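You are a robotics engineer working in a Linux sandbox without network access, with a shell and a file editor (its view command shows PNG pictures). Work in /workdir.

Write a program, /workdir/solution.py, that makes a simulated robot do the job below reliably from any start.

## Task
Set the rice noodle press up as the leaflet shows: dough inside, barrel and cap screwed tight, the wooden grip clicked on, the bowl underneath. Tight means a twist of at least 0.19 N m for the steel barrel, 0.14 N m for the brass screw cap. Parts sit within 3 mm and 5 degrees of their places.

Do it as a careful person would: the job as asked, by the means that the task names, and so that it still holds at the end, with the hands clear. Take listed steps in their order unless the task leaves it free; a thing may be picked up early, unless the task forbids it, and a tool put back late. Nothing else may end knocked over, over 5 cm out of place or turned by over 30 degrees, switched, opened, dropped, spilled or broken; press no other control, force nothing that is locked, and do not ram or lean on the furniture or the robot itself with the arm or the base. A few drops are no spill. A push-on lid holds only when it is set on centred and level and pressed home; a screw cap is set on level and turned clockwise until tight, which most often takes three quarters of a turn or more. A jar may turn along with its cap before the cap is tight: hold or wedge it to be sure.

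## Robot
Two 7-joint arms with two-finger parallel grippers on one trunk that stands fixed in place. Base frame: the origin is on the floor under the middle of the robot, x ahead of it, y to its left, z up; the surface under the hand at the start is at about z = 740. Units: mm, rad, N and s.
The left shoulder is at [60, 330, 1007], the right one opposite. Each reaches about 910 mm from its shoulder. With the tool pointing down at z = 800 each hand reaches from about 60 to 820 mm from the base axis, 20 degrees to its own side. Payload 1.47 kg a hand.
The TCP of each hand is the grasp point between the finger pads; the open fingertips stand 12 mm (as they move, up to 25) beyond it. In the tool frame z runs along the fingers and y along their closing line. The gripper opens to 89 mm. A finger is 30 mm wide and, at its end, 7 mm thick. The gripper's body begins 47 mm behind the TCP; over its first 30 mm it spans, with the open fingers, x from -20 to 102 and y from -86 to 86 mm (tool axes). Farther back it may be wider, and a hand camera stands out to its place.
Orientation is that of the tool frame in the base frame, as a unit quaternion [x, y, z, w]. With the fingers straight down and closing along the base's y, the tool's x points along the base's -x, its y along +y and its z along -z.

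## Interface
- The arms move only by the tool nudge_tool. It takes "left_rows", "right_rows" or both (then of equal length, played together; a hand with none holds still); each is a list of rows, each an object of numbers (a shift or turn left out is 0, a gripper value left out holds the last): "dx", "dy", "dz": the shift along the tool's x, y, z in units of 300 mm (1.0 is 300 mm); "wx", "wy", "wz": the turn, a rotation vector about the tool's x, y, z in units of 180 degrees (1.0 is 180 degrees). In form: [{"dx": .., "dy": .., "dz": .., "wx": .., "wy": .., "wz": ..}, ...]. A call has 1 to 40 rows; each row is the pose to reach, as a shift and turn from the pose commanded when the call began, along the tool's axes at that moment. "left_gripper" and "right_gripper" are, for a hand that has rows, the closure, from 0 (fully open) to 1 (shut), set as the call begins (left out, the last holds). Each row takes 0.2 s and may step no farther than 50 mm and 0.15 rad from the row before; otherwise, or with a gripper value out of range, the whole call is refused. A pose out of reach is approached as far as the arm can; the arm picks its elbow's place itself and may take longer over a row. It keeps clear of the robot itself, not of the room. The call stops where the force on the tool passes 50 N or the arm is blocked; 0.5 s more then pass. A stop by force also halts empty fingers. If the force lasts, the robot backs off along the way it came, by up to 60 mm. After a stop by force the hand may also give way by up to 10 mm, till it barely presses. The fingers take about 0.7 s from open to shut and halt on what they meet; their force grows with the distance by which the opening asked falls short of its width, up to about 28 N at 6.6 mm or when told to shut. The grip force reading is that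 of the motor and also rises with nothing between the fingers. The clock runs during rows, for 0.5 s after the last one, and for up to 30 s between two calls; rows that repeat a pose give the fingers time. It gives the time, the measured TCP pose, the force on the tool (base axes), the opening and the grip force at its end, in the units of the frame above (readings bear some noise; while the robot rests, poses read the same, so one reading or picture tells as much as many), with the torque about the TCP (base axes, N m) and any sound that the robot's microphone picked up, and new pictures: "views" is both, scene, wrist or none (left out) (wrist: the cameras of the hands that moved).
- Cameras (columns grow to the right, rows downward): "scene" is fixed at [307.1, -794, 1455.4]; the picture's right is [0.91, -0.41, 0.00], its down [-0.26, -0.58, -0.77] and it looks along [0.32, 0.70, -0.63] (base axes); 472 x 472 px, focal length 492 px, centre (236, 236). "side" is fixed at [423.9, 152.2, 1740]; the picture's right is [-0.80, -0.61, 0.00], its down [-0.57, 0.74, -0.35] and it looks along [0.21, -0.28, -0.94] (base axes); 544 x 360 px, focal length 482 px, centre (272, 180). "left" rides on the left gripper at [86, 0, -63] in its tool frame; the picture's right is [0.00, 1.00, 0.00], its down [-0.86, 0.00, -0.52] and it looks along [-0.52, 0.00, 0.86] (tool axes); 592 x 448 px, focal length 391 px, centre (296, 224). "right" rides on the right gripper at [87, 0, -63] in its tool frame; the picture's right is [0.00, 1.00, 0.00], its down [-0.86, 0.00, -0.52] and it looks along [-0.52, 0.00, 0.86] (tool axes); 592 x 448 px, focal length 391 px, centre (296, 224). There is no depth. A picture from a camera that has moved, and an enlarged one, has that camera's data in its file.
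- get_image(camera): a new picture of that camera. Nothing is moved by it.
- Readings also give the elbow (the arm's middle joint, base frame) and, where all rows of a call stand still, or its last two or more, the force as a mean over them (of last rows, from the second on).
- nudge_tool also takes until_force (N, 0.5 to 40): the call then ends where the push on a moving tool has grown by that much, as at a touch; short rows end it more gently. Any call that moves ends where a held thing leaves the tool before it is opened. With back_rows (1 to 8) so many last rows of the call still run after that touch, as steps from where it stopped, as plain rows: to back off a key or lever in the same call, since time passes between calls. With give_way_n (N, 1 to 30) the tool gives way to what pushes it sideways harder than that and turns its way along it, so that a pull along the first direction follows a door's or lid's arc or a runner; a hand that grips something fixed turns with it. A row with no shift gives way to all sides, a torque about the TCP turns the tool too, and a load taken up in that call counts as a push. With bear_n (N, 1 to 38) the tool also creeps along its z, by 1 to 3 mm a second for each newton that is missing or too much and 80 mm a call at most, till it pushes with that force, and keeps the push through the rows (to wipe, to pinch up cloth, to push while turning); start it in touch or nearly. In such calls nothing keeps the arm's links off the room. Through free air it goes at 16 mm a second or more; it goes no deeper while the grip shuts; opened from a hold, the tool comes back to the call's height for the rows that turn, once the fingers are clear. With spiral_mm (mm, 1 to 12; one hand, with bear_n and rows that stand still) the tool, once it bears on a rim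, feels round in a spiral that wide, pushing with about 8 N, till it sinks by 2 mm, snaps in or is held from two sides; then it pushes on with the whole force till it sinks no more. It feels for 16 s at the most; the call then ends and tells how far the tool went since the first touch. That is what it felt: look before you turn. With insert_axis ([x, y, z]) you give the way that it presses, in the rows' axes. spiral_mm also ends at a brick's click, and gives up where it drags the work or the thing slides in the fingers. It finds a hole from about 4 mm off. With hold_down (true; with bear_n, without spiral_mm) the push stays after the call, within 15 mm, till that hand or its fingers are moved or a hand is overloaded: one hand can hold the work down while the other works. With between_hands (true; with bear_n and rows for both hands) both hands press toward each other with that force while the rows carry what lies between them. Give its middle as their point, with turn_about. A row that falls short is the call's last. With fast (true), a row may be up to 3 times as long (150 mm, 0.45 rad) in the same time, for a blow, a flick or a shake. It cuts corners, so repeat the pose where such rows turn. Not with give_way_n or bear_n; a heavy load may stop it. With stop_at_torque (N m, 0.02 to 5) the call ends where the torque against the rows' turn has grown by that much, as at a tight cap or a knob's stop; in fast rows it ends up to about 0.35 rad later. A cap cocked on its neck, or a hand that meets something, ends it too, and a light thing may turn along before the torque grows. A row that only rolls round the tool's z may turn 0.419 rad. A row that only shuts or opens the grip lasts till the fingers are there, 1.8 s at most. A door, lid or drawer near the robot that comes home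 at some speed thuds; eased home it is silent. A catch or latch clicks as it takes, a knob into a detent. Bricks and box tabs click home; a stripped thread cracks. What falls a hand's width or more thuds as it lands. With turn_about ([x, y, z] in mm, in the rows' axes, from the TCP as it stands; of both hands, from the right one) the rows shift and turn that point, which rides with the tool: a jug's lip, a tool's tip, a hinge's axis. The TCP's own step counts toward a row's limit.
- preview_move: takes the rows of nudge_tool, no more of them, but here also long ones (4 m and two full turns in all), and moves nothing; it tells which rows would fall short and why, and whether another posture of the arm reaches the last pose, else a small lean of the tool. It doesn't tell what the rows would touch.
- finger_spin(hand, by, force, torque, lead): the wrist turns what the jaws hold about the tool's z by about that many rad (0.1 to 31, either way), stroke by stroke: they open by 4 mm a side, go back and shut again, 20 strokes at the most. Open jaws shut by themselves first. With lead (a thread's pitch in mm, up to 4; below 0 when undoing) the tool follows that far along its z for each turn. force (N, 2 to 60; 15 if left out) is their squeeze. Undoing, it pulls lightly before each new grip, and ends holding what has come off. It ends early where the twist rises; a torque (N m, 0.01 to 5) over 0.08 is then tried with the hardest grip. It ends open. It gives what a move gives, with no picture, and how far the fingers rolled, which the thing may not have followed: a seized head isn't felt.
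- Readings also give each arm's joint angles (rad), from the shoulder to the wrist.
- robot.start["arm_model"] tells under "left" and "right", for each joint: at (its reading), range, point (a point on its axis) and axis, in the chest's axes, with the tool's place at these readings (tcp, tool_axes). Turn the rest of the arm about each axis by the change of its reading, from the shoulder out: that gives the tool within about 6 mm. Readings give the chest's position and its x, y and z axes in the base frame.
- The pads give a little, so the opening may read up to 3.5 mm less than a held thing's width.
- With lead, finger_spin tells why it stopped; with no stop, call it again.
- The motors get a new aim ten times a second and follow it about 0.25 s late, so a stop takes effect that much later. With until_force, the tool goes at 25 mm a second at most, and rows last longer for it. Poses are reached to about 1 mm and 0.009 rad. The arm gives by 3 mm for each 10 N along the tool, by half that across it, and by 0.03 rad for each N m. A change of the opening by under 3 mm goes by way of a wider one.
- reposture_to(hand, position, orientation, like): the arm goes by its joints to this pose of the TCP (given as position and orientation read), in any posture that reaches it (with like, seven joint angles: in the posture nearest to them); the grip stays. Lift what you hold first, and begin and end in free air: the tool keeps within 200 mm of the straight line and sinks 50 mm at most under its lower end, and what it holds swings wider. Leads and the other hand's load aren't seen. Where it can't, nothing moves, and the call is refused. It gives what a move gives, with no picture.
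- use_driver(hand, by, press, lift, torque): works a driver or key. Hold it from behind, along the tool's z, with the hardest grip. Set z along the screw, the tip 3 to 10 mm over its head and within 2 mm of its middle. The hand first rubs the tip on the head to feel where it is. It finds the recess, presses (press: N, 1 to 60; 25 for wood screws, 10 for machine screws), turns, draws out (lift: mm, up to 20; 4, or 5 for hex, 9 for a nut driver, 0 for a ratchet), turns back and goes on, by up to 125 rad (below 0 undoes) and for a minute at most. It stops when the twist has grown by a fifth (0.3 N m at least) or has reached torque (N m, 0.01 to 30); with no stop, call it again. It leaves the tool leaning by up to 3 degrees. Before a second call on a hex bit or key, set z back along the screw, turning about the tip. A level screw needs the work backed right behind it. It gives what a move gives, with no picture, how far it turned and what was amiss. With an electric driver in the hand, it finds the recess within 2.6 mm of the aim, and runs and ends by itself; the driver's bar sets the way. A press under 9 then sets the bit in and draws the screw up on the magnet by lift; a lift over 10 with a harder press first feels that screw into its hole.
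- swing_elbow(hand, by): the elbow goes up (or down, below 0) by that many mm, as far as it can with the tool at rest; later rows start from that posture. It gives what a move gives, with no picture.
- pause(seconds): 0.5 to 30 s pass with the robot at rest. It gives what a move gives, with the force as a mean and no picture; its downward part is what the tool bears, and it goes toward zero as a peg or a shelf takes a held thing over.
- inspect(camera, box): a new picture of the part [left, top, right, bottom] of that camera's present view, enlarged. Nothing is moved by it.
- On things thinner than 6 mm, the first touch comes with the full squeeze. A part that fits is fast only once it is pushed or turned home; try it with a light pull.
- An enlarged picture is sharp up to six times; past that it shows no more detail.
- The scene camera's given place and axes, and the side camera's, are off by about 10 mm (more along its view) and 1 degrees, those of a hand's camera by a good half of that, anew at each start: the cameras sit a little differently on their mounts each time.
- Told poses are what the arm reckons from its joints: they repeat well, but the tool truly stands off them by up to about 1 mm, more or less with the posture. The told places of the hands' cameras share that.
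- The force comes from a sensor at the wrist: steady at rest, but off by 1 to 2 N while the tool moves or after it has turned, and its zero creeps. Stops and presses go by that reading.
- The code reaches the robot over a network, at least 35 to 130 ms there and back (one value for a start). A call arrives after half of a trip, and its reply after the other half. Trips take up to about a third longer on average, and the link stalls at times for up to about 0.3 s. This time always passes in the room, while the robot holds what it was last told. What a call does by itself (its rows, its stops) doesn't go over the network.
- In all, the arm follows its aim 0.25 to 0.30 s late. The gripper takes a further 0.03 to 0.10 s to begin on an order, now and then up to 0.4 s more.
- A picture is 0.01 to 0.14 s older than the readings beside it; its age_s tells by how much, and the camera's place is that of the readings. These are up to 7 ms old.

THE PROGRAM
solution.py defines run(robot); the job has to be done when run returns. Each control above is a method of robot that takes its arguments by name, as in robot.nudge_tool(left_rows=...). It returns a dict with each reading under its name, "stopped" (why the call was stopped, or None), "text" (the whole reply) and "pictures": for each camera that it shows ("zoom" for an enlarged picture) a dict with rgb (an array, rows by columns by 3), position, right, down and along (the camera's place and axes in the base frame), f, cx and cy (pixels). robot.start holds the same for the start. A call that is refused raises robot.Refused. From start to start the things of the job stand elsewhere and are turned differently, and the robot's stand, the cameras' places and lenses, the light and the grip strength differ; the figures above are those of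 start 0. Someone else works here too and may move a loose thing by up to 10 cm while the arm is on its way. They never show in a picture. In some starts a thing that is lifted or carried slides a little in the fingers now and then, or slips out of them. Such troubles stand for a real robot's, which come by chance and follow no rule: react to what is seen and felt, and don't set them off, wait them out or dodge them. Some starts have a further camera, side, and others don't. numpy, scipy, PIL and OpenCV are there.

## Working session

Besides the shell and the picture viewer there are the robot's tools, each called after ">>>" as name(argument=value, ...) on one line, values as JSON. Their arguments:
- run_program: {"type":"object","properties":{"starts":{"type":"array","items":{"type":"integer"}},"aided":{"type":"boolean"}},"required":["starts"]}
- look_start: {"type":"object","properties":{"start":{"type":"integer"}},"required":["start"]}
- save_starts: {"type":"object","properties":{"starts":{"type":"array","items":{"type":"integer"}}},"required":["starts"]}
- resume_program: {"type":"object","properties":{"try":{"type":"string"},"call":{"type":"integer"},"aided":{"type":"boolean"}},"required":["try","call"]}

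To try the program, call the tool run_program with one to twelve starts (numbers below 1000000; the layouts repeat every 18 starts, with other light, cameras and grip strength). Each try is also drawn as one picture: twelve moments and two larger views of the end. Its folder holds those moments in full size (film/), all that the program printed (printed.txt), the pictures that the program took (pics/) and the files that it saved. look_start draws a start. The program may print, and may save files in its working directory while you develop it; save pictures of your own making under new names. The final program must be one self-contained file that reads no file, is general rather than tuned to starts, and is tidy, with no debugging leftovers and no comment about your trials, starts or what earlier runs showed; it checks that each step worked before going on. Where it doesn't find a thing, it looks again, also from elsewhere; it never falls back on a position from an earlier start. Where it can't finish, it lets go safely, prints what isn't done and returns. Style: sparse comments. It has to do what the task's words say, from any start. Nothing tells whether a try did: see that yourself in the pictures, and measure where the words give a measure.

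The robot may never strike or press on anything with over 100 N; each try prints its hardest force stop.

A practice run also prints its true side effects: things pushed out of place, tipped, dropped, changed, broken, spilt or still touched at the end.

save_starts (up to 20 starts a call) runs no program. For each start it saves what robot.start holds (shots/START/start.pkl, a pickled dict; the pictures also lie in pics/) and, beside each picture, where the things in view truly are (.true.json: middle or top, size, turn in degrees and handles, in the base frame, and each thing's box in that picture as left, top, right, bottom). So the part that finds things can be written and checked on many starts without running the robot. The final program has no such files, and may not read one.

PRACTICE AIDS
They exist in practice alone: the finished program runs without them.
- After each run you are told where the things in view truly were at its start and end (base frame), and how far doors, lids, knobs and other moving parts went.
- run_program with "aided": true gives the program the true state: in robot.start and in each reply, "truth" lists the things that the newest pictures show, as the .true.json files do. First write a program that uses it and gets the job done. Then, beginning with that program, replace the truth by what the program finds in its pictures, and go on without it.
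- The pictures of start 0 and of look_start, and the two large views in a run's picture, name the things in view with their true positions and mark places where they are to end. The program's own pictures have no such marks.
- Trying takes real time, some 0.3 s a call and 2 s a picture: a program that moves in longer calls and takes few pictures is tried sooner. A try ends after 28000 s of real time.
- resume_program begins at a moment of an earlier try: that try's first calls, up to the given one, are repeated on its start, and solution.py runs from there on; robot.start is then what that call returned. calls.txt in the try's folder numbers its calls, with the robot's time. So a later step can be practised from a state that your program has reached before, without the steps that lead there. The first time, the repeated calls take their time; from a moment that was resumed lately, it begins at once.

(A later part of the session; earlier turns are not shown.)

```bash
cd /workdir/dev; cat p6_job.py
```

```text
ORDER = ('disc', 'barrel', 'dough', 'plunger', 'cap', 'grip', 'bowl')
LAID_IN = ('disc', 'dough', 'plunger')
TABLE_AREA = (330, -600), (1000, 600)
SURE = 0.5
EASY_POSTURE = [-0.5, -0.8, 0.0, 2.3, 0.0, 1.3, 0.0]


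class Job:
    def __init__(self, robot):
        self.robot = robot
        self.arms = [Arm(robot, side) for side in ('left', 'right')]
        self.room = Room()
        self.things = self.room.things
        self.astray = set()
        self.placed = set()
        self.working = None

    # Moving

    def travel(self, arm, p, R, opening=None, again=True):
        if self.working not in (None, arm):
            self.park(self.working)
        self.working = arm
        stopped = arm.through(self.room.route(arm, p, R, max(arm.opening, opening or 0)), width=opening, rest=1)
        if stopped not in (None, FELL_SHORT):
            raise Trouble(f'the {arm.side} arm was stopped on its way')
        if not arm.is_at(*arm.within_reach(p, R)):
            if not again:
                raise Trouble(f'the {arm.side} arm does not reach')
            self.park(arm)
            self.travel(arm, p, R, opening, again=False)

    def park(self, arm):
        """Takes the hand out of the way, and lets the arm back into an easy posture."""
        p, R = np.array([340, 480.0 * arm.sign, 1060]), attitude(0.45 * arm.sign, 0.2)
        if arm.through(self.room.route(arm, p, R, arm.opening), rest=1) not in (None, FELL_SHORT):
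            self.working = arm
            raise Trouble(f'the {arm.side} arm was stopped on its way back')
        if arm.twisted():
            with contextlib.suppress(self.robot.Refused):
                arm.note(self.robot.reposture_to(hand=arm.side, position=p.tolist(), like=EASY_POSTURE,
                                                 orientation=Rotation.from_matrix(R).as_quat().tolist()))
            arm.p, arm.R = arm.measured()
        if self.working is arm and not arm.hold:
            self.working = None

    def near_arm(self, point):
        return min(self.arms, key=lambda arm: norm(point - arm.shoulder) - 10 * (arm is self.working))

    def press_arm(self):
        return self.near_arm(np.r_[self.room.stand[:2], TABLE])

    def look_down(self, arm, point, distance, roll=0.0, lean=CAMERA_PITCH):
        """A picture of the point from about that lean and roll of the tool."""
        blocks, options = self.room.blocks(), []
        for extra, more, farther in itertools.product(np.arange(-6, 10) / 10, (0, 0.5, -0.5, 1, -1), (0, 60, 120)):
            R = attitude(arm.azimuth(point), lean + extra, roll + more)
            p = arm.aim(point, distance + farther, R)
            cost = arm.effort(p, R) + 2 * abs(extra) + 3 * abs(more) + farther / 30
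            if cost < math.inf and self.room.clearance(self.room.body(arm, p, R, OPEN, OPEN), blocks) > 20:
                options.append((cost, len(options), p, R))
        if not options:
            raise Trouble(f'the {arm.side} camera cannot get a view')
        self.travel(arm, *min(options)[2:], OPEN)
        return arm.look()

    # Finding

    def sweep(self, spots):
        views, R = [], attitude(0, CAMERA_PITCH)
        for arm in self.arms:
            for x, y in spots:
                self.travel(arm, arm.aim(np.array([x, y * arm.sign, TABLE]), 480, R), R, OPEN)
                views.append(arm.look())
        return views

    def survey(self):
        for arm in self.arms:
            self.park(arm)
        views = self.sweep([(660, 340), (660, 110)])
        for arm in self.arms:
            middles = [v.logs[100:260, 100:500].reshape(-1, 3) for v in views if v.arm is arm]
            arm.table_colour = np.median(np.concatenate(middles), 0)
        spots = lattice(np.arange(400, 900, 5), np.arange(-500, 500, 5))
        place, score = find_stand(views, spots)
        if score < 1.5:
            views += self.sweep([(520, 220), (740, 220)])
            place, score = find_stand(views, spots)
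        if score < 1.3:
            raise Trouble('the stand is not in sight')
        self.room.stand, self.room.leaflet = place, find_leaflet(views)
        collar = np.r_[place[:2], COLLAR_TOP]
        for arm in self.arms[::-1]:
            close = [self.look_down(arm, collar, 220, roll, lean=0) for roll in (-1.7, -0.6, 0.6, 1.7)]
            arm.stand, support = fit_stand(close + [v for v in views if v.arm is arm], place, (24, 12, 6, 3, 1.5), True)
            if support < 40:
                raise Trouble(f'the {arm.side} camera could not measure the stand')
        self.room.stand, self.room.leaflet = self.press_arm().stand, find_leaflet(views)
        for name in ('plate', 'bowl', 'cap', 'disc', 'grip', 'barrel', 'plunger', 'dough'):
            for thing in self.upright(views, name, *TABLE_AREA):
                self.things[name] = thing
            if name not in self.things or self.things[name].score < SURE or name == 'dough':
                self.astray.add(name)

    def upright(self, views, name, low, high):
        """The best match, if there is any, for the part standing on the table within those bounds."""
        spots = [s for s in sightings(views, name, low, high)
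                 if name == 'bowl' or self.room.beside(s, [name, 'plate'])[0].min() > 4]
        return sorted((fit(views, Thing(name, s, UP), sliding(10), 4) for s in spots), key=lambda t: -t.score)[:1]

    def leads(self, name):
        """Places to look for a part: where it was last, then wherever a sweep of the table suggests."""
        if name in self.things:
            last = self.things[name].middle
            yield np.r_[last[:2], min(last[2], TABLE + 45)]
            if last[2] > BRIDGE_TOP + 45:
                yield last
        views = self.sweep([(540, 340), (740, 340), (740, 90), (540, 90)])
        yield from (t.middle for t in self.upright(views, name, *TABLE_AREA) if t.score > SURE)
        yield from patches(views, name, *TABLE_AREA, functools.partial(self.room.outlines, name))[:4]

    def examine(self, name, spot):
        """The best match for the part in pictures of the spot from four sides; notes what else has moved."""
        arm, bounds = self.near_arm(spot), (spot - 150, spot + 150)
        views = [self.look_down(arm, spot, 270, *side) for side in ((1.5, 0.1), (0, 0.1), (-1.5, 0.1), (0, 0.9))]
        for other in self.things.values():
            showing = [v for v in views if other.name not in self.placed and other.shown_by(v)]
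            if len(showing) > 2 and fit(showing, other, sliding(4), 3).score < 0.5 * other.score:
                self.astray.add(other.name)
        spots = patches(views, name, *bounds, functools.partial(self.room.outlines, name))
        found = [any_pose(views, name, s) for s in spots[:3]] + self.upright(views, name, *bounds)
        return max(found, key=lambda t: t.merit, default=None)

    def search(self, name):
        """Finds a part afresh, however it lies; returns whether it did."""
        if self.fell_into_place(name):
            self.note_placed(name)
            return True
        for spot in self.leads(name):
            for _ in range(3):
                try:
                    found = self.examine(name, spot)
                except Trouble:
                    break
                if not found or found.merit < 12:
                    break
                if norm(found.middle - spot) > 50:
                    spot = found.middle
                elif found.merit > 32 and found.score > 0.35:
                    self.things[name] = self.room.lowered(found, 4)
                    self.astray.discard(name)
                    return True
                else:
                    break
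        self.things.pop(name, None)
        self.astray.discard(name)
        return False

    def verify(self, view, thing, reach, least):
        """The thing where the picture shows it, which has to be near where it is thought to be."""
        if not thing.shown_by(view):
            return thing
        seen = fit([view], thing, sliding(reach) if thing.standing else shifts(*view.pose()[1].T[:2] * reach))
        if seen.score < (least if thing.standing else least / 2) or norm(seen.foot - thing.foot) > 0.75 * reach:
            self.astray.add(thing.name)
            raise Trouble(f'the {thing.name} is not where it was')
        return seen

    # Handling

    def pick(self, plan):
        arm, hold, thing = plan.arm, plan.hold, plan.start
        if arm.twisted():
            self.park(arm)
        p, R = hold.pose(thing, plan.start_yaw)
        self.room.failed.append((arm, p, R))
        out, up = self.room.way_out(thing, R), rise(p, R, thing.top + 30)
        side = out * (abs(out @ R[:, 1]) < 6)
        self.travel(arm, p + side + up, R, hold.opening)
        seen = self.verify(arm.look(thing.middle, thing.shape.radius + 50), thing, 10, SURE)
        p = p + seen.foot - thing.foot
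        arm.line(p + side + up, R)
        try:
            for stop in (p + side, p) if side.any() else (p,):
                if arm.feel(stop + 4 * unit(up), R, force=6, step=5):
                    raise Trouble(f'something is in the way to the {thing.name}')
            arm.settle(p, R)
            if thing.name != 'bowl':
                seen = self.verify(arm.look(), seen, 6, 0.3)
            if abs(arm.grip(0) - hold.width) > 5:
                raise Trouble(f'the fingers missed the {thing.name}')
        except Trouble:
            self.astray.add(thing.name)
            arm.grip(hold.opening)
            back = unit(side) * ((p + side - arm.p) @ unit(side))
            arm.through([(arm.p + back, R), (p + side + up, R)], step=12)
            raise
        self.room.failed.pop()
        arm.hold = hold.as_seen(seen, *arm.measured())
        arm.origin = p + out, R
        if out.any() and arm.feel(p + out + 2 * UP, R, force=10, step=5):
            arm.origin = arm.p, R
            raise Trouble(f'the {thing.name} is caught under the bridge')

    def let_go(self, arm):
        if arm.empty:
            raise Trouble(f'the {arm.hold.name} has left the fingers')
        thing = self.things[arm.hold.name] = arm.carried()
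        arm.grip(arm.hold.opening)
        arm.hold = None
        return thing

    def set_down(self, arm, p, R):
        """Sets down what the hand holds, which rests when the tool is at that pose."""
        self.travel(arm, p + 20 * UP, R)
        arm.feel(p - 6 * UP, R, force=3)
        thing = self.let_go(arm)
        arm.line(arm.p + rise(arm.p, R, thing.top + 30), step=15)
        if thing.lean > 0.15:
            self.astray.add(thing.name)
        else:
            thing = self.room.lowered(replace(thing, axis=UP))
            self.things[thing.name] = self.verify(arm.look(), thing, 12, SURE)

    def move(self, plan):
        self.pick(plan)
        self.set_down(plan.arm, *plan.arm.hold.pose(plan.goal, plan.goal_yaw))

    def onward(self, thing):
        """The plan that takes a standing part to the press, or the bowl to the lane before it; or None."""
        name = thing.name
        if name == 'bowl':
            lane = Thing(name, from_stand(self.room.stand, np.array([-130, 0, TABLE])), UP)
            return self.room.plan(self.arms, thing, [lane])
        if not thing.standing:
            return None
        goal = self.above_press(name, self.press_arm())
        return self.room.plan(self.arms, thing, [goal], FINE_TILTS, ORDER[:ORDER.index(name)], FITTINGS[name].entry)

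    def staging(self, thing):
        """The plan that stands the part where it can be taken onward, or else lays it down to that end."""
        name, plan = thing.name, functools.partial(self.room.plan, self.arms)
        goals = [resting(name, spot, UP) for spot in self.room.free_spots(thing, self.press_arm())]
        goals = [goal for goal in goals if self.onward(goal)]
        direct = plan(thing, goals)
        if direct or name == 'bowl':
            return direct
        lean = FITTINGS[name].lying
        halfway = [(resting(name, goal.foot, heading(a) * math.sin(lean) + UP * math.cos(lean)), goal)
                   for goal in goals[:2] for a in np.arange(8) * math.pi / 4]
        return plan(thing, [lying for lying, goal in halfway if plan(lying, [goal])])

    def ready(self, name):
        """The onward plan of a part, after whatever moves it takes to make one possible."""
        for _ in range(6):
            self.restore()
            if name not in self.things and not self.search(name):
                raise Trouble(f'the {name} is not in sight')
            if name in self.placed:
                return None
            thing = self.things[name]
            plan = self.onward(thing)
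            if plan:
                return plan
            others = [self.things[n] for n in ORDER if n in self.things and n not in self.placed]
            others.sort(key=lambda t: norm(t.middle - thing.middle))
            plan = next(filter(None, (self.staging(t) for t in others if norm(t.middle - thing.middle) < 130)), None)
            if not plan:
                break
            self.move(plan)
        raise Trouble(f'no hand can get at the {name}')

    def free_hand(self):
        """Puts back what a hand still holds, or notes that it has fallen."""
        arm = self.working
        if arm and arm.hold:
            arm.grip(0)
            if arm.empty:
                self.things[arm.hold.name] = self.room.lowered(arm.carried())
                self.astray.add(arm.hold.name)
                arm.hold = None
                arm.line(arm.p + 40 * UP, step=15)
            else:
                self.set_down(arm, *arm.origin)

    def restore(self):
        """Gets the hands free and the parts' places known again after a mishap."""
        self.free_hand()
        for name in (ORDER + ('plate',)) * 2:
            if name in self.astray:
                self.search(name)

    # The press

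    def above_press(self, name, arm):
        return Thing(name, np.r_[arm.stand[:2], FITTINGS[name].entry + 16], UP)

    def note_placed(self, name):
        self.things[name] = Thing(name, np.r_[self.room.stand[:2], FITTINGS[name].seat], UP)
        self.placed.add(name)
        self.astray.discard(name)

    def fell_into_place(self, name):
        due = name in LAID_IN and name in self.things and self.placed == set(ORDER[:ORDER.index(name)])
        return due and norm(self.things[name].middle[:2] - self.room.stand[:2]) < 60 and self.seated(name)

    def regauge(self, arm):
        """Sees whether the part has slid down in the fingers; returns the height of its underside."""
        thing = arm.carried()
        if abs(arm.opening - arm.hold.width) > 5:
            raise Trouble(f'the {thing.name} has slipped')
        seen = fit([arm.look()], thing, shifts(10 * UP), stiffness=0.04)
        if seen.score > 0.3 and seen.foot[2] < thing.foot[2] - 2:
            arm.hold = arm.hold.as_seen(seen, *arm.measured())
        return arm.carried().foot[2]

    def insert(self, arm, yaw):
        name = arm.hold.name
        fitting, goal = FITTINGS[name], self.above_press(name, arm)
        self.travel(arm, *arm.hold.pose(goal, yaw))
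        for _ in range(3):
            self.regauge(arm)
            p, R = arm.hold.pose(goal, yaw)
            arm.settle(p, R)
            arm.sounds.clear()
            lowest_tip = (p + fingertip(fitting.width) * R[:, 2])[2] - 12 * abs(R[2, 0])
            drop = min(goal.foot[2] - fitting.seat + 3, lowest_tip - fitting.rim - 1)
            home = max(fitting.seat, goal.foot[2] - drop) + 2.5
            arm.feel(p - drop * UP, R)
            if arm.carried().foot[2] > home and self.regauge(arm) > home:
                arm.play([(arm.p, arm.R)] * 2, bear_n=9, spiral_mm=4, insert_axis=(-UP @ arm.R).tolist())
            if name == 'grip' and self.click(arm) or self.regauge(arm) < home:
                self.let_go(arm)
                self.note_placed(name)
                return
            arm.line(p, R, step=8)
        raise Trouble(f'the {name} does not go on')

    def click(self, arm):
        """Presses the grip home; returns whether its catch was heard."""
        for force in (8, 16, 24):
            arm.feel(arm.p - force * 0.4 * UP, force=force, step=1)
            if any(word in sound for sound in arm.sounds for word in ('snap', 'click')):
                return True
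        return False

    def screw(self, name):
        """Turns a part tight; takes it off its thread again if it does not run down as it should."""
        arm, fitting = self.press_arm(), FITTINGS[name]
        thing = Thing(name, np.r_[arm.stand[:2], fitting.seat], UP)
        hold = next(holds(name, [0.0]))
        p, R = hold.pose(thing, arm.split(arm.R, 0)[3])
        if norm(arm.p - p) > 30:
            p, R = hold.pose(thing, arm.azimuth(thing.foot))
            self.travel(arm, p + rise(p, R, max(fitting.entry, thing.top) + 20), R, hold.opening)
            if arm.feel(p + 3 * UP, R, force=6, step=5):
                raise Trouble(f'something is in the way to the {name}')
        arm.settle(p, R)
        reply = arm.spin(by=18, torque=fitting.twist, lead=PITCH)
        tight = 'torque asked for' in str(reply['stopped']) and abs(reply['fingers rolled']) > 9
        if not tight:
            arm.spin(by=-20, lead=-PITCH)
        arm.grip(hold.opening)
        self.things[name] = replace(thing, foot=thing.foot - THREAD * tight * UP)
        return tight

    def seated(self, name):
        """Whether pictures show the part at its place in the press."""
        arm = self.press_arm()
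        thing = Thing(name, np.r_[arm.stand[:2], FITTINGS[name].seat], UP)
        if name == 'dough':
            view = self.look_down(arm, thing.at(80), 170)
            floor = view.project(thing.foot + 10 * heading(YAWS))
            return view.sample(view.skins, floor)[:, BRASS].mean() < 0.3
        if name == 'plunger':
            thing = Thing('rod', thing.at(45), UP)
        views = [self.look_down(arm, thing.at(thing.shape.height), 170, roll, 0.3) for roll in (0.8, -0.8)]
        seen = fit(views, thing, shifts(8 * UP))
        return abs(seen.foot[2] - thing.foot[2]) < 3 and seen.score > 0.2

    def fit_part(self, name):
        if name not in self.placed:
            plan = self.ready(name)
            if plan:
                self.pick(plan)
                self.insert(plan.arm, plan.goal_yaw)
        if FITTINGS[name].twist and not self.screw(name) or name in LAID_IN and not self.seated(name):
            self.placed.remove(name)
            self.astray.add(name)
            raise Trouble(f'the {name} is not seated')

    def place_bowl(self, name):
        self.restore()
        bowl = self.things.get(name)
        x, y, _ = turn_z(-self.room.stand[2]) @ (bowl.foot - [*self.room.stand[:2], 0]) if bowl else (0, 99, 0)
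        if math.hypot(x, y) > 2:
            if not (abs(y) < 12 and -170 < x < -3 * abs(y) and bowl.standing):
                self.move(self.ready(name))
            self.slide_bowl()
        arm = self.press_arm()
        views = [self.look_down(arm, np.r_[arm.stand[:2], TABLE + 45], 330, roll, 0.3) for roll in (1.2, -1.2)]
        bowl = self.things[name] = fit(views, self.things[name], sliding(6))
        if bowl.score < 0.3:
            self.astray.add(name)
        if bowl.score < 0.3 or norm(bowl.foot[:2] - arm.stand[:2]) > 2:
            raise Trouble('the bowl is not under the outlet')

    def slide_bowl(self):
        """Pushes the bowl under the bridge between two fingertips, in ever shorter strokes."""
        arm = self.press_arm()
        target, R = np.r_[arm.stand[:2], TABLE], attitude(arm.stand[2], 0.8)
        ahead = heading(arm.stand[2])

        def pushing(centre):
            return centre - 39 * ahead + 32 * UP - fingertip(56) * R[:, 2] - 15 * R[:, 0]

        bowl = self.things['bowl']
        back = pushing(bowl.foot - max(30, 110 + (bowl.foot - target) @ ahead) * ahead)
        self.travel(arm, back + 60 * UP, R, 56)
        self.verify(arm.look(), bowl, 10, 0.3)
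        self.astray.add('bowl')
        if arm.feel(back, force=6, step=5):
            raise Trouble('something is in the way to the bowl')
        lag = 0 * ahead
        try:
            for short in (60, 12, 3, 0, 0):
                aim = target - short * ahead
                if (aim - bowl.foot) @ ahead < 0 < short:
                    continue
                if arm.feel(pushing(aim + lag - 4 * ahead), force=12, step=5):
                    raise Trouble('the bowl does not slide')
                arm.settle(pushing(aim + lag), R)
                arm.line(pushing(aim - 30 * ahead), step=10)
                bowl = self.things['bowl'] = self.verify(arm.look(), replace(bowl, foot=aim), 10, 0.3)
                if norm(bowl.foot - target) < 1.2:
                    break
                if short < 60:
                    lag = lag + np.clip(aim - bowl.foot, -3, 3)
        finally:
            arm.line(back, step=15)
        self.astray.discard('bowl')

    def persist(self, step, *arguments):
        """Runs a step till it works, or till the same thing has gone wrong too often."""
        mishaps = collections.Counter()
        while True:
            try:
                return step(*arguments)
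            except (Trouble, self.robot.Refused) as trouble:
                mishaps[str(trouble)] += 1
                if mishaps[str(trouble)] > 3 or sum(mishaps.values()) > 10:
                    raise Trouble(trouble) from trouble

    def withdraw(self):
        """Leaves both hands empty and clear of the work."""
        with contextlib.suppress(Trouble):
            self.persist(self.free_hand)
        arm = self.working
        if arm and arm.hold:
            arm.feel(arm.p - UP * (arm.carried().bottom - TABLE + 5), force=3, step=5)
            arm.grip(arm.hold.opening)
            arm.hold = None
        if arm:
            self.park(arm)


def run(robot):
    job = Job(robot)
    left = list(ORDER)
    try:
        job.persist(job.survey)
        for name in ORDER[2:-1]:
            # What the growing press would put out of reach is fetched beforehand.
            with contextlib.suppress(Trouble):
                job.persist(job.ready, name)
        for name in ORDER:
            job.persist(job.place_bowl if name == 'bowl' else job.fit_part, name)
            left.remove(name)
    except Trouble as trouble:
        print(f'Not done: {", ".join(left)} ({trouble}).')
    with contextlib.suppress(Trouble):
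        job.persist(job.withdraw)
```

```bash
cd /workdir/dev; cat debug.py inject.py rv.py show.py offline.py x_reach.py; cat /tmp/t5.py; ls /workdir /workdir/runs
```

```text
# ---- development only ----
import pickle, time as _time, traceback as _tb
_LOG=open('log.txt','w'); _REC=dict(views=[],fits=[],calls=[]); _ST=dict(n=0,t=0,truth={},depth=0)
np.set_printoptions(suppress=True,linewidth=170,precision=2)
def _log(*a): print('%4d %6.1f'%(_ST['n'],_ST['t']),'  '*_ST['depth'],*a,file=_LOG,flush=True)
def _short(n): return {'bowl':'bowl','dough':'dough'}.get(n.split()[-1],n.split()[-1])
class _Robot:
    def __init__(s,r): s.r=r;s.start=r.start;s.Refused=r.Refused;s.seen(r.start)
    def seen(s,rep):
        for t in rep.get('truth') or []:
            k=_short(t['name']);_ST['truth'][k]=dict(t,n=_ST['n'])
    def __getattr__(s,name):
        f=getattr(s.r,name)
        def call(**k):
            try: rep=f(**k)
            except s.Refused as e: _log('REFUSED',name,e);raise
            _ST['n']+=1;_ST['t']=rep.get('t',_ST['t']);s.seen(rep)
            _REC['calls'].append((_ST['n'],name,{a:b for a,b in k.items() if 'rows' not in a},rep.get('text','')))
            if name=='finger_spin': _log('spin',[l for l in rep['text'].split('\n') if any(w in l for w in('stop','rolled','strokes','heard'))])
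            elif name=='reposture_to': _log('reposture',rep[k['hand']+'_joint angles'],rep.get('stopped'))
            elif 'spiral_mm' in k: _log('spiral',[l for l in rep['text'].split('\n') if not l.startswith(('left_','right_','chest','t:','truth')) and 'allow' not in l])
            elif name=='nudge_tool' and (rep.get('stopped') or rep.get('heard')):
                h='left' if 'left_rows' in k else 'right'
                _log('stop:',(rep.get('stopped') or '').replace('the force on the tool changed by as much as was asked','touch').split(';')[0].replace('stopped in ',''),rep.get('heard') or '',rep[h+'_position'],rep[h+'_ft_force'],rep[h+'_opening'])
            return rep
        return call
_vinit=View.__init__
def _vi(s,pic,arm):
    _vinit(s,pic,arm);s.id=len(_REC['views'])
    _REC['views'].append(dict(n=_ST['n'],side=arm.side,pic={k:v for k,v in pic.items() if k!='rgb'},tool=s.tool,opening=s.opening,q=arm.read('joint angles'),
        truth={k:t for k,t in _ST['truth'].items() if t['n']==_ST['n']},obj=arm))
View.__init__=_vi
_fit=fit
def fit(views,thing,twists,*a,**k):
    out=_fit(views,thing,twists,*a,**k);who=_tb.extract_stack(limit=3);who=who[-2].name if who[-2].name[0]!='<' else who[-3].name
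    if who=='any_pose': return out
    t=_REC['views'][views[-1].id]['truth'].get(thing.name)
    _REC['fits'].append(dict(who=who,views=[v.id for v in views],name=thing.name,start=(thing.foot,thing.axis),twists=np.array(twists),a=a,k=k,out=(out.foot,out.axis,out.score),truth=t,n=_ST['n']))
    if who not in('upright','examine'):
        _log('fit',who,thing.name,'s=%.2f m=%.0f'%(out.score,out.merit),'foot',out.foot.round(1),'d',(out.foot-thing.foot).round(1),'da %.3f lean %.1f'%(angle(out.axis,thing.axis),out.lean*57.3),
             ('| err %s prior %s tilt %s'%((out.middle-t['centre']).round(1),(thing.middle-t['centre']).round(1),t['tilt'])) if t else '')
    return out
def _fmt(x):
    if isinstance(x,Arm): return x.side[0].upper()
    if isinstance(x,Plan): return 'plan(%s %s yaw %.1f cost %.1f -> %s)'%(_fmt(x.arm),_fmt(x.hold),x.start_yaw,x.cost,_fmt(x.goal))
    if isinstance(x,Hold): return 'hold(%s %.2f o%.0f)'%(x.name,math.atan2(x.R[2,0],-x.R[2,2]),x.opening)
    if isinstance(x,Thing): return '%s%s^%.0f s%.2f m%.0f'%(x.name,x.foot.round(1),x.lean*57.3,x.score,x.merit)
    if isinstance(x,(list,tuple)): return '['+','.join(_fmt(y) for y in x[:4])+']'
    if isinstance(x,np.ndarray): return str(x.round(1)) if x.ndim==1 else 'R'
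    if isinstance(x,float): return '%.2f'%x
    if isinstance(x,(View,dict)): return '.'
    return str(x)
def _wrap(name):
    f=getattr(Job,name)
    def g(s,*a,**k):
        _log('>',name,*map(_fmt,a));_ST['depth']+=1
        try: r=f(s,*a,**k)
        except Exception as e: _ST['depth']-=1;_log('!',name,e);raise
        _ST['depth']-=1
        if r is not None and name!='ready':
            t=_ST['truth'].get(a[0]) if name=='examine' else None
            _log('<',name,_fmt(r),('| err %s tilt %s age %d'%((r.middle-t['centre']).round(1),t['tilt'],_ST['n']-t['n'])) if t else '')
        if name=='survey':
            _log(*[_fmt(t) for t in s.things.values()])
            for x in s.arms: _log(x.side,x.stand,x.mount)
        return r
    setattr(Job,name,g)
for _n in [n for n in vars(Job) if n[0]!='_' and callable(getattr(Job,n)) and n not in('travel','near_arm','press_arm','above_press','look_down','persist','sweep','regauge','upright','leads','verify','restore','free_hand','park','note_placed','fell_into_place','let_go','move')]: _wrap(_n)
_JOB=[];_ji=Job.__init__
def _jinit(s,r): _ji(s,r);_JOB.append(s)
Job.__init__=_jinit
_run=run
def run(robot):
    try: _run(_Robot(robot))
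    except Exception: _log(_tb.format_exc());print(_tb.format_exc()[-400:])
    for r in _REC['views']:
        a=r.pop('obj');r.update(mount=a.mount,table=a.table_colour,stand=a.stand)
    pickle.dump(_REC,open('rec.pkl','wb'));print('t',round(_ST['t']),'calls',_ST['n'])

# drops on purpose, to practise the recovery
_through=Arm.through;_DROPPED=collections.Counter();_RNG=[]
def _thr(s,corners,*a,**k):
    if not _RNG: _RNG.append(np.random.default_rng(int(abs(s.robot.start['left_position'][0])*100)+int(s.robot.start['pictures']['left']['f']*100)+INJECT_SEED))
    rng=_RNG[0]
    if s.hold and len(corners)>3 and not _DROPPED[s.hold.name] and rng.random()<INJECT.get(s.hold.name,0):
        _DROPPED[s.hold.name]+=1;n=int(rng.integers(1,len(corners)-1))
        _through(s,corners[:n],*a,**k);_log('INJECT',s.hold.name,n,len(corners),s.carried().foot)
        _through(s,corners[n:n+2],width=s.hold.width+10);s.grip(0)
        return 'injected'
    return _through(s,corners,*a,**k)
Arm.through=_thr
"""offline access to a run's record"""
exec(open('/workdir/dev/offline.py').read().replace('__file__',"'/workdir/dev/offline.py'"))
from PIL import Image
class Run:
        s.path=path;s.rec=pickle.load(open(path+'/rec.pkl','rb'));s.cache={};s.fits=s.rec['fits']
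        s.files=sorted(f for f in glob.glob(path+'/pics/*.png') if not os.path.basename(f).startswith('000') and not f.endswith(('scene.png','side.png')))
    def view(s,i):
        if i not in s.cache:
            r=s.rec['views'][i];a=FakeArm(r['side']);a.pose=r['tool'];a.opening=r['opening'];a.mount=r['mount'];a.table_colour=r['table'];a.stand=r['stand']
            s.cache[i]=View(dict(r['pic'],rgb=np.array(Image.open(s.files[i]).convert('RGB'))),a);s.cache[i].truth=r['truth']
        return s.cache[i]
    def start(s,f): return Thing(f['name'],*f['start'])
    def out(s,f): return Thing(f['name'],*f['out'])
def overlay(v,things,crop=None,size=400,text=''):
    t=things[0];c=v.project(t.middle);half=crop or v.scale(t.middle)*(max(t.shape.radius,t.shape.height/2.4)+16)
    k=size/2/half;M=np.array([[k,0,size/2-k*c[0]],[0,k,size/2-k*c[1]]])
    im=cv2.warpAffine((255*(v.rgb/255)**.7).astype(np.uint8),M,(size,size),flags=cv2.INTER_CUBIC)
    for t,col in zip(things,((0,255,0),(255,0,255),(0,200,255))):
        P=t.shape.contour((v.eye-t.foot)@t.frame)[0]@t.frame.T+t.foot;P=P[v.sees(P)]
        for u in (v.project(P)-c)*k+size/2: cv2.circle(im,(int(u[0]*16),int(u[1]*16)),16,col,-1,cv2.LINE_AA,4)
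    cv2.putText(im,text,(3,14),0,.45,(255,255,0),1,cv2.LINE_AA);return im
def sheet(ims,cols=4,name='view/a.png'):
    ims=list(ims)
    while len(ims)%cols: ims.append(ims[0]*0)
    cv2.imwrite(name,np.vstack([np.hstack(ims[i:i+cols]) for i in range(0,len(ims),cols)])[...,::-1])
exec(open('/workdir/dev/rv.py').read())
# usage: show.py run [who,..|all] [name,..|all] [from n] [to n]
A=sys.argv[1:]+['all','all','0','9999'][len(sys.argv)-2:]
ims=[]
for path in sorted(glob.glob('runs/'+A[0])):
  r=Run(path)
  for f in r.fits:
    if (f['who']!='recognise' if A[1]=='all' else f['who'] in A[1].split(',')) and (A[2]=='all' or f['name'] in A[2].split(',')) and int(A[3])<=f['n']<=int(A[4]):
        ims.append(overlay(r.view(f['views'][-1]),[r.out(f),r.start(f)],size=int(os.environ.get('S',380)),text='%s %d %s %.2f'%(path.split('_')[1][5:],f['n'],f['who'],f['out'][2])))
sheet(ims[:int(os.environ.get('N',25))],int(os.environ.get('C',5)))
import pickle,glob,sys,os,time
_here=os.path.dirname(os.path.abspath(__file__))
for _f in sorted(glob.glob(_here+'/p[0-9]_*.py')): exec(compile(open(_f).read(),_f,'exec'))
np.set_printoptions(suppress=True,linewidth=170,precision=3)
class FakeArm:
    def __init__(s,side): s.side=side;s.mount=np.zeros(6);s.table_colour=None;s.stand=None
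    def measured(s): return s.pose
def load(path):
    D=pickle.load(open(path,'rb'));arms={h:FakeArm(h) for h in('left','right')};V=[]
    for s in D['shots']:
        a=arms[s['side']];a.pose=s['pose'];a.opening=s['opening'];v=View(s['pic'],a);v.tag=s['tag'];v.rec=s;V.append(v)
    for a in arms.values():
        sv=[v.logs[100:260,100:500].reshape(-1,3) for v in V if v.arm is a and v.tag=='survey']
        if sv: a.table_colour=np.median(np.concatenate(sv),0)
    return D,arms,V
def surveys(): return sorted(glob.glob('runs/01[23]_start*/shots.pkl'),key=lambda p:int(p.split('start')[1].split('/')[0]))

def _reach(robot):
    job=Job(robot);rng=np.random.default_rng(int(abs(robot.start['left_position'][0])*100));out=[]
    for arm in job.arms: job.park(arm)
    for k in range(700):
        arm=job.arms[k%2]
        while True:
            p=np.array([rng.uniform(400,950),rng.uniform(-650,650),750+300*rng.random()**2.5])
            R=attitude(rng.uniform(-math.pi,math.pi),rng.uniform(0,1.1),rng.uniform(-math.pi,math.pi))
            if arm.effort(p,R)<math.inf: break
        at,_=arm.blend(p,R);top=max(p[2],900);rows=[]
        for q,S in [(arm.p+(np.r_[p[:2],top]-arm.p)*s,at(s)) for s in np.linspace(0,1,9)[1:]]+[(p,R)]:
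            q,S=arm.within_reach(q,S)
            step=np.r_[arm.R.T@(q-arm.p)/300,Rotation.from_matrix(arm.R.T@S).as_rotvec()/math.pi]
            rows.append(dict(zip(('dx','dy','dz','wx','wy','wz'),step.tolist())))
        try: rep=robot.r.preview_move(**{arm.side+'_rows':rows});out.append((arm.side,p,R,rep['text'],{a:b for a,b in rep.items() if a not in('text','truth','pictures')}))
        except robot.Refused as e: out.append((arm.side,p,R,'REFUSED %s'%e,{}))
    pickle.dump(out,open('reach.pkl','wb'))
_run=_reach
exec(open('dev/offline.py').read().replace('__file__',"'dev/offline.py'"))
CAL=pickle.load(open('dev/cal.pkl','rb'))
class Rb: start=pickle.load(open('shots/0/start.pkl','rb'))
for path in surveys():
    D,arms,V=load(path);t0=time.time();J=Job(Rb)
    for a in J.arms: a.mount,a.stand=CAL[path,a.side];arms[a.side].mount=a.mount;arms[a.side].stand=a.stand
    vs=[v for v in V if v.tag=='survey'];J.room.stand=a.stand;J.room.leaflet=find_leaflet(vs)
    for k in ('plate','bowl','cap','disc','grip','barrel','plunger','dough'):
        for t in J.upright(vs,k,*TABLE_AREA): J.things[k]=t
    out=[]
    pl=J.things['plate'].foot-[*a.stand[:2],0]
    for k in ORDER:
        t=J.things.get(k)
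        if not t: out.append(k+' MISSING');continue
        if k=='bowl':
            for n in ORDER[:-1]: J.note_placed(n)
        P=J.onward(t);m=''
        if not P: m='*';P=J.staging(t)
        out.append('%s%s %s'%(m,k[:3],'NONE' if not P else '%s %.2f/%.0f c%.1f'%(P.arm.side[0],math.atan2(P.hold.R[2,0],-P.hold.R[2,2]),P.hold.opening-P.hold.width,P.cost)))
    print(path.split('start')[1][:2],'|'.join(out),pl[:2].round(),round(time.time()-t0,1))
/workdir:
dev
pics
runs
shots
solution.py
start0
view

/workdir/runs:
002_start0
003_start0
004_start0
005_start0
006_start0
007_start0
008_start0
009_start0
010_start0
011_start0
012_start0
012_start1
012_start2
012_start3
012_start4
012_start5
012_start6
012_start7
012_start8
013_start10
013_start11
013_start12
013_start13
013_start14
013_start15
013_start16
013_start17
013_start9
014_start0
015_start0
016_start0
016_start1
016_start2
016_start3
016_start4
016_start5
017_start10
017_start11
017_start2
017_start5
017_start6
017_start7
017_start8
017_start9
018_start13
018_start16
018_start17
018_start6
019_start0
019_start1
019_start11
019_start12
019_start14
019_start4
019_start7
019_start9
020_start12
020_start14
020_start15
020_start2
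020_start5
020_start8
021_start12
021_start14
021_start15
021_start2
021_start5
021_start8
022_start0
022_start1
```

```bash
cd /workdir; grep -v onward runs/021_start5/log.txt | cut -c1-220 | head -120; tail -30 runs/021_start2/log.txt | cut -c1-200
```

```text
   0    0.0  > survey
  31   78.8  plate[731.4 212.  740. ]^0 s1.00 m48 bowl[ 506.  -372.6  740. ]^0 s1.00 m48 cap[539.4 -89.4 740. ]^0 s0.98 m22 disc[582.8 226.8 740. ]^0 s1.00 m67 grip[ 689.4 -191.4  740. ]^0 s0.96 m49 barrel[696.9 340.9 74
  31   78.8  left [650.66   1.63  -0.  ] [ 1.25  7.53 -8.74 -0.01  0.01  0.  ]
  31   78.8  right [650.45   0.31  -0.  ] [ 0.13  4.3   0.14 -0.   -0.01 -0.  ]
  31   78.8  > ready dough
  31   78.8    > search dough
  31   78.8      > examine dough [752.1 112.  762.5]
  39   99.7      < examine dough[751.8 112.7 740.5]^0 s0.94 m58 | err [0.8 1.7 1. ] tilt 0 age 0
  39   99.7    < search True 
  39   99.7  > ready plunger
  39   99.7  > ready cap
  39   99.7  > ready grip
  39   99.7  > seated disc
  43  118.5    fit seated disc s=0.00 m=18 foot [650.7   1.6 820.5] d [ 0.   0.  -4.5] da 0.000 lean 0.0 | err [  68.7 -223.4   80.5] prior [  68.7 -223.4   85. ] tilt 0
  43  118.5  < seated False 
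  43  118.5  NEGATIVE False
  43  118.5  > fit_part disc
  43  118.5    > ready disc
  43  118.5    > pick plan(L hold(disc 0.08 o57) yaw -0.2 cost 0.0 -> disc[650.7   1.6 849. ]^0 s0.00 m0)
  45  122.3      fit verify disc s=0.99 m=75 foot [581.7 227.5 740. ] d [-1.1  0.8  0. ] da 0.000 lean 0.0 | err [-0.3  2.5  0. ] prior [0.8 1.8 0. ] tilt 0
  49  126.5      fit verify disc s=1.00 m=71 foot [581.  227.6 740. ] d [-0.7  0.1  0. ] da 0.000 lean 0.0 | err [-1.   2.6  0. ] prior [-0.3  2.5  0. ] tilt 0
  50  128.4    > insert L -0.52
  51  132.0      stop: row 15 (left hand): the held thing left the tool thud [643.2, 5.9, 880.2] [0.3, 0.1, -0.8] 0.0
  51  132.0    ! insert the left arm was stopped on its way
  51  132.0  ! fit_part the left arm was stopped on its way
  51  132.0  > fit_part disc
  51  132.0    > ready disc
  53  134.6      > search disc
  53  134.6        > seated disc
  57  142.7          fit seated disc s=0.00 m=18 foot [650.7   1.6 820.5] d [ 0.   0.  -4.5] da 0.000 lean 0.0 | err [ 88.7 -63.4  80.5] prior [ 88.7 -63.4  85. ] tilt 0
  57  142.7        < seated False 
  57  142.7        > examine disc [643.9   5.8 785. ]
  65  163.6        < examine disc[562.3  67.1 739.1]^0 s1.00 m79 | err [ 0.3  2.1 -0.9] tilt 0 age 0
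  65  163.6        > examine disc [562.3  67.1 747.1]
  73  188.0        < examine disc[562.5  66.8 740.2]^0 s1.00 m89 | err [0.5 1.8 0.2] tilt 0 age 0
  73  188.0      < search True 
  73  188.0    > pick plan(R hold(disc 0.08 o57) yaw 0.3 cost 0.1 -> disc[650.7   1.6 849. ]^0 s0.00 m0)
  77  205.7      fit verify disc s=0.96 m=80 foot [562.2  65.1 740. ] d [-0.3 -1.7  0. ] da 0.000 lean 0.0 | err [0.2 0.1 0. ] prior [0.5 1.8 0. ] tilt 0
  82  211.7    > insert R 0.52
  84  214.6      fit regauge disc s=0.67 m=53 foot [651.    0.6 849.4] d [0.  0.  0.2] da 0.000 lean 0.2 | err [-0.   0.7  0.4] prior [-0.   0.7  0.2] tilt 0
  88  219.6      fit regauge disc s=0.61 m=50 foot [650.5  -0.3 830. ] d [0. 0. 0.] da 0.000 lean 0.2 | err [ 0.5 -0.2 -0. ] prior [ 0.5 -0.2 -0. ] tilt 0
  89  220.9    > seated disc
  93  228.9      fit seated disc s=0.96 m=70 foot [650.5   0.3 825. ] d [0. 0. 0.] da 0.000 lean 0.0 | err [0.5 0.3 0. ] prior [0.5 0.3 0. ] tilt 0
  93  228.9    < seated True 
  93  228.9  > fit_part barrel
  93  228.9    > ready barrel
  93  228.9    > pick plan(L hold(barrel 0.16 o65) yaw 0.0 cost 0.1 -> barrel[650.5   0.3 857. ]^0 s0.00 m0)
  97  239.8      fit verify barrel s=0.81 m=102 foot [695.7 341.6 740. ] d [-1.2  0.6  0. ] da 0.000 lean 0.0 | err [-0.3  2.6  0.5] prior [0.9 1.9 0.5] tilt 0
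 101  245.1      fit verify barrel s=0.73 m=89 foot [694.6 341.5 740. ] d [-1.1 -0.1  0. ] da 0.000 lean 0.0 | err [-1.4  2.5  0.5] prior [-0.3  2.6  0.5] tilt 0
 102  246.9    > insert L -0.52
 104  251.3      fit regauge barrel s=0.63 m=69 foot [650.7   1.4 857.4] d [0.  0.  0.3] da 0.000 lean 0.2 | err [-0.3  1.5  0.9] prior [-0.3  1.5  0.6] tilt 0
 106  256.3      stop: row 15 (left hand): touch  [648.5, 2.9, 916.8] [-0.7, 0.1, -2.7] 49.2
 107  256.3      fit regauge barrel s=0.69 m=94 foot [650.5   1.7 832.8] d [0.  0.  0.6] da 0.000 lean 0.1 | err [0.4 1.8 1.3] prior [0.4 1.8 0.7] tilt 0
 108  257.6    > screw barrel
 110  319.6      spin ['fingers rolled: 12.444', 'strokes: 7', 'stopped: the twist at the wrist rose to the torque asked for']
 111  320.7    < screw True 
 111  320.7  > seated dough
 113  323.8  < seated False 
 113  323.8  NEGATIVE False
 113  323.8  > fit_part dough
 113  323.8    > ready dough
 113  323.8    > pick plan(L hold(dough 0.24 o51) yaw -0.3 cost 0.2 -> dough[650.7   1.6 937. ]^0 s0.00 m0)
 115  327.4      fit verify dough s=0.90 m=47 foot [750.9 113.  740. ] d [-0.9  0.3  0. ] da 0.000 lean 0.0 | err [-0.1  2.   0.5] prior [0.8 1.7 0.5] tilt 0
 120  332.9      fit verify dough s=0.92 m=40 foot [750.8 113.3 740. ] d [-0.1  0.3  0. ] da 0.000 lean 0.0 | err [-0.2  2.3  0.5] prior [-0.1  2.   0.5] tilt 0
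 121  334.4    > insert L -0.52
 123  337.9      fit regauge dough s=0.58 m=32 foot [651.2   1.1 937.9] d [0.  0.  0.6] da 0.000 lean 0.1 | err [0.2 1.1 0.4] prior [ 0.2  1.1 -0.2] tilt 0
 127  344.9      fit regauge dough s=0.42 m=26 foot [650.    1.9 896.7] d [ 0.   0.  -0.6] da 0.000 lean 0.1 | err [-1.   1.9  0.2] prior [-1.   1.9  0.8] tilt 0
 128  346.2    > seated dough
 130  348.4    < seated True 
 130  348.4  > seated plunger
 134  356.4    fit seated rod s=0.30 m=1 foot [650.7   1.6 932. ] d [0. 0. 1.] da 0.000 lean 0.0 
 134  356.4  < seated True 
 134  356.4  NEGATIVE True
 134  356.4  > fit_part plunger
 134  356.4    > ready plunger
 134  356.4    > pick plan(L hold(plunger 0.40 o20) yaw -1.7 cost 7.5 -> plunger[650.7   1.6 937. ]^0 s0.00 m0)
 136  363.0      fit verify plunger s=0.77 m=61 foot [712.5  22.  740. ] d [0.5 2.  0. ] da 0.000 lean 0.0 | err [1.5 3.  0.5] prior [1.  1.  0.5] tilt 0
 140  368.2      fit verify plunger s=0.77 m=49 foot [711.9  22.  740. ] d [-0.6  0.   0. ] da 0.000 lean 0.0 | err [0.9 3.  0.5] prior [1.5 3.  0.5] tilt 0
 141  369.4    > insert L -0.52
 143  374.8      fit regauge plunger s=0.47 m=27 foot [650.5   1.6 936.4] d [ 0.   0.  -0.6] da 0.000 lean 0.2 | err [ 0.4  1.5 -0.1] prior [0.4 1.5 0.5] tilt 0
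 147  381.4      stop: row 12 (left hand): touch  [642.6, 6.0, 990.4] [0.0, 0.4, -0.9] 12.0
 148  381.4      fit regauge plunger s=0.22 m=15 foot [650.6   1.7 916.7] d [ 0.   0.  -0.6] da 0.000 lean 0.2 | err [-0.4  1.5  0.2] prior [-0.4  1.5  0.8] tilt 0
 149  400.6      spiral ['the left tool went since the first touch: [-1.6, -1.8, -0.8]']
 150  400.6      fit regauge plunger s=0.29 m=16 foot [651.2  -0.3 885.2] d [ 0.   0.  -0.6] da 0.000 lean 1.5 | err [ 1.1  1.7 -1.3] prior [ 1.1  1.7 -0.7] tilt 2
 151  402.3    > seated plunger
 157  420.5      fit seated rod s=0.35 m=1 foot [650.7   1.6 934. ] d [0. 0. 3.] da 0.000 lean 0.0 
 157  420.5    < seated False 
 157  420.5  ! fit_part the plunger is not seated
 157  420.5  > seated plunger
 161  430.2    fit seated rod s=0.33 m=2 foot [650.7   1.6 934.5] d [0.  0.  3.5] da 0.000 lean 0.0 
 161  430.2  < seated False 
 161  430.2  NEGATIVE False
 161  430.2  > fit_part plunger
 161  430.2    > ready plunger
 161  430.2      > search plunger
 161  430.2        > seated plunger
 165  439.6          fit seated rod s=0.32 m=1 foot [650.7   1.6 934. ] d [0. 0. 3.] da 0.000 lean 0.0 
 165  439.6        < seated False 
 165  439.6        > examine plunger [650.7   1.6 785. ]
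 173  461.2        < examine plunger[506.8  88.1 814.6]^68 s0.23 m3 | err [-180.7   96.7  -97.6] tilt 0 age 0
 173  461.2        > examine plunger [650.7   1.6 928.5]
 181  489.8        < examine plunger[762.4 146.6 984.9]^109 s0.17 m4 | err [ 79.3 125.4  42.9] tilt 0 age 0
 198  527.7        > examine plunger [ 726. -594.  870.]
 207  552.2        < examine plunger[ 762.4 -676.3  752.8]^94 s0.27 m11 | err [ 114.3 -718.7 -178.2] tilt 0 age 0
 207  552.2        > examine plunger [ 702. -558.  920.]
 215  582.0        < examine plunger[ 760.9 -673.7  757.1]^90 s0.26 m10 | err [ 111.2 -716.2 -170.6] tilt 0 age 0
 215  582.0        > examine plunger [726. 594. 880.]
 224  615.1        < examine plunger[762.7 678.  756. ]^92 s0.25 m9 | err [ 116.5  720.4 -173.2] tilt 0 age 0
 224  615.1        > examine plunger [ 678. -528.  960.]
 233  649.6        < examine plunger[ 750.9 -672.8  755.8]^86 s0.28 m12 | err [ 102.2 -715.2 -169. ] tilt 0 age 0
 233  649.6        > examine plunger [ 751.2 -715.2  759. ]
 241  678.2        ! examine zero-size array to reduction operation maximum which has no identity
 241  678.2      ! search zero-size array to reduction operation maximum which has no identity
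 241  678.2    ! ready zero-size array to reduction operation maximum which has no identity
 241  678.2  ! fit_part zero-size array to reduction operation maximum which has no identity
 241  678.2  Traceback (most recent call last):
  File "solution.py", line 1591, in run
    try: _run(_Robot(robot))
         ~~~~^^^^^^^^^^^^^^^
  File "solution.py", line 1510, in run
 394 1160.0      > click R
 395 1161.5      < click True 
 396 1162.8  > place_bowl bowl
 396 1162.8    > ready bowl
 396 1162.8      > onward bowl[ 624.6 -448.   740. ]^0 s0.91 m70
 396 1162.8      < onward plan(R hold(bowl -0.00 o30) yaw 1.4 cost 0.9 -> bowl[519.   -0.2 740. ]^0 s0.00 m0) 
 396 1162.8    > pick plan(R hold(bowl -0.00 o30) yaw 1.4 cost 0.9 -> bowl[519.   -0.2 740. ]^0 s0.00 m0)
 397 1168.8      stop:  pop [633.4, -391.9, 837.3] [0.0, 0.2, -0.4] 47.4
 398 1168.8      fit verify bowl s=0.67 m=103 foot [ 623.7 -448.3  740. ] d [-0.9 -0.3  0. ] da 0.000 lean 0.0 | err [-0.3 -1.3  0.5] prior [ 0.6 -1.   0.5] tilt 0
 400 1171.5      stop: row 5 (right hand): touch  [634.9, -392.0, 827.9] [-0.1, -0.3, 1.1] 47.4
 402 1173.3    ! pick something is in the way to the bowl
 402 1173.3  ! place_bowl something is in the way to the bowl
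 402 1173.3  > place_bowl bowl
 402 1173.3    > search bowl
 402 1173.3      > examine bowl [ 624.6 -448.   763.5]
 410 1192.6      < examine bowl[ 624.9 -447.3  740.7]^0 s0.94 m188 | err [-0.1 -0.3  1.2] tilt 0 age 0
 410 1192.6    < search True 
 410 1192.6    > ready bowl
 410 1192.6      > onward bowl[ 624.9 -447.3  740. ]^0 s0.94 m188
 410 1192.6      < onward plan(R hold(bowl -0.00 o30) yaw 1.7 cost 0.9 -> bowl[519.   -0.2 740. ]^0 s0.00 m0) 
 410 1192.6    > pick plan(R hold(bowl -0.00 o30) yaw 1.7 cost 0.9 -> bowl[519.   -0.2 740. ]^0 s0.00 m0)
 413 1227.8      fit verify bowl s=0.89 m=150 foot [ 624.3 -447.8  740. ] d [-0.6 -0.5  0. ] da 0.000 lean 0.0 | err [-0.7 -0.8  0.5] prior [-0.1 -0.3  0.5] tilt 0
 417 1233.3    > set_down R [486.7  39.4 795.9] R
 419 1241.3      stop: row 11 (right hand): touch  [487.2, 39.5, 798.7] [0.0, 0.0, -1.3] 5.9
 422 1244.1      fit verify bowl s=0.87 m=147 foot [516.7   0.9 740. ] d [-3.   0.8  0. ] da 0.000 lean 0.0 | err [-0.3 -1.1  0.5] prior [ 2.7 -1.8  0.5] tilt 0
 422 1244.1    > slide_bowl
 424 1248.4      fit verify bowl s=1.00 m=191 foot [517.7   1.8 740. ] d [0.9 0.9 0. ] da 0.000 lean 0.0 | err [ 0.7 -0.2  0.5] prior [-0.3 -1.1  0.5] tilt 0
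 431 1261.0      fit verify bowl s=0.78 m=70 foot [592.4   0.7 740. ] d [2.3 0.6 0. ] da 0.000 lean 0.0 | err [ 1.4 -0.3  0.5] prior [-0.9 -0.9  0.5] tilt 0
 449 1292.5    fit place_bowl bowl s=0.92 m=52 foot [650.1   0.1 740. ] d [0. 0. 0.] da 0.000 lean 0.0 | err [ 0.1 -0.9  0.5] prior [ 0.1 -0.9  0.5] tilt 0
 449 1292.5  > withdraw
```

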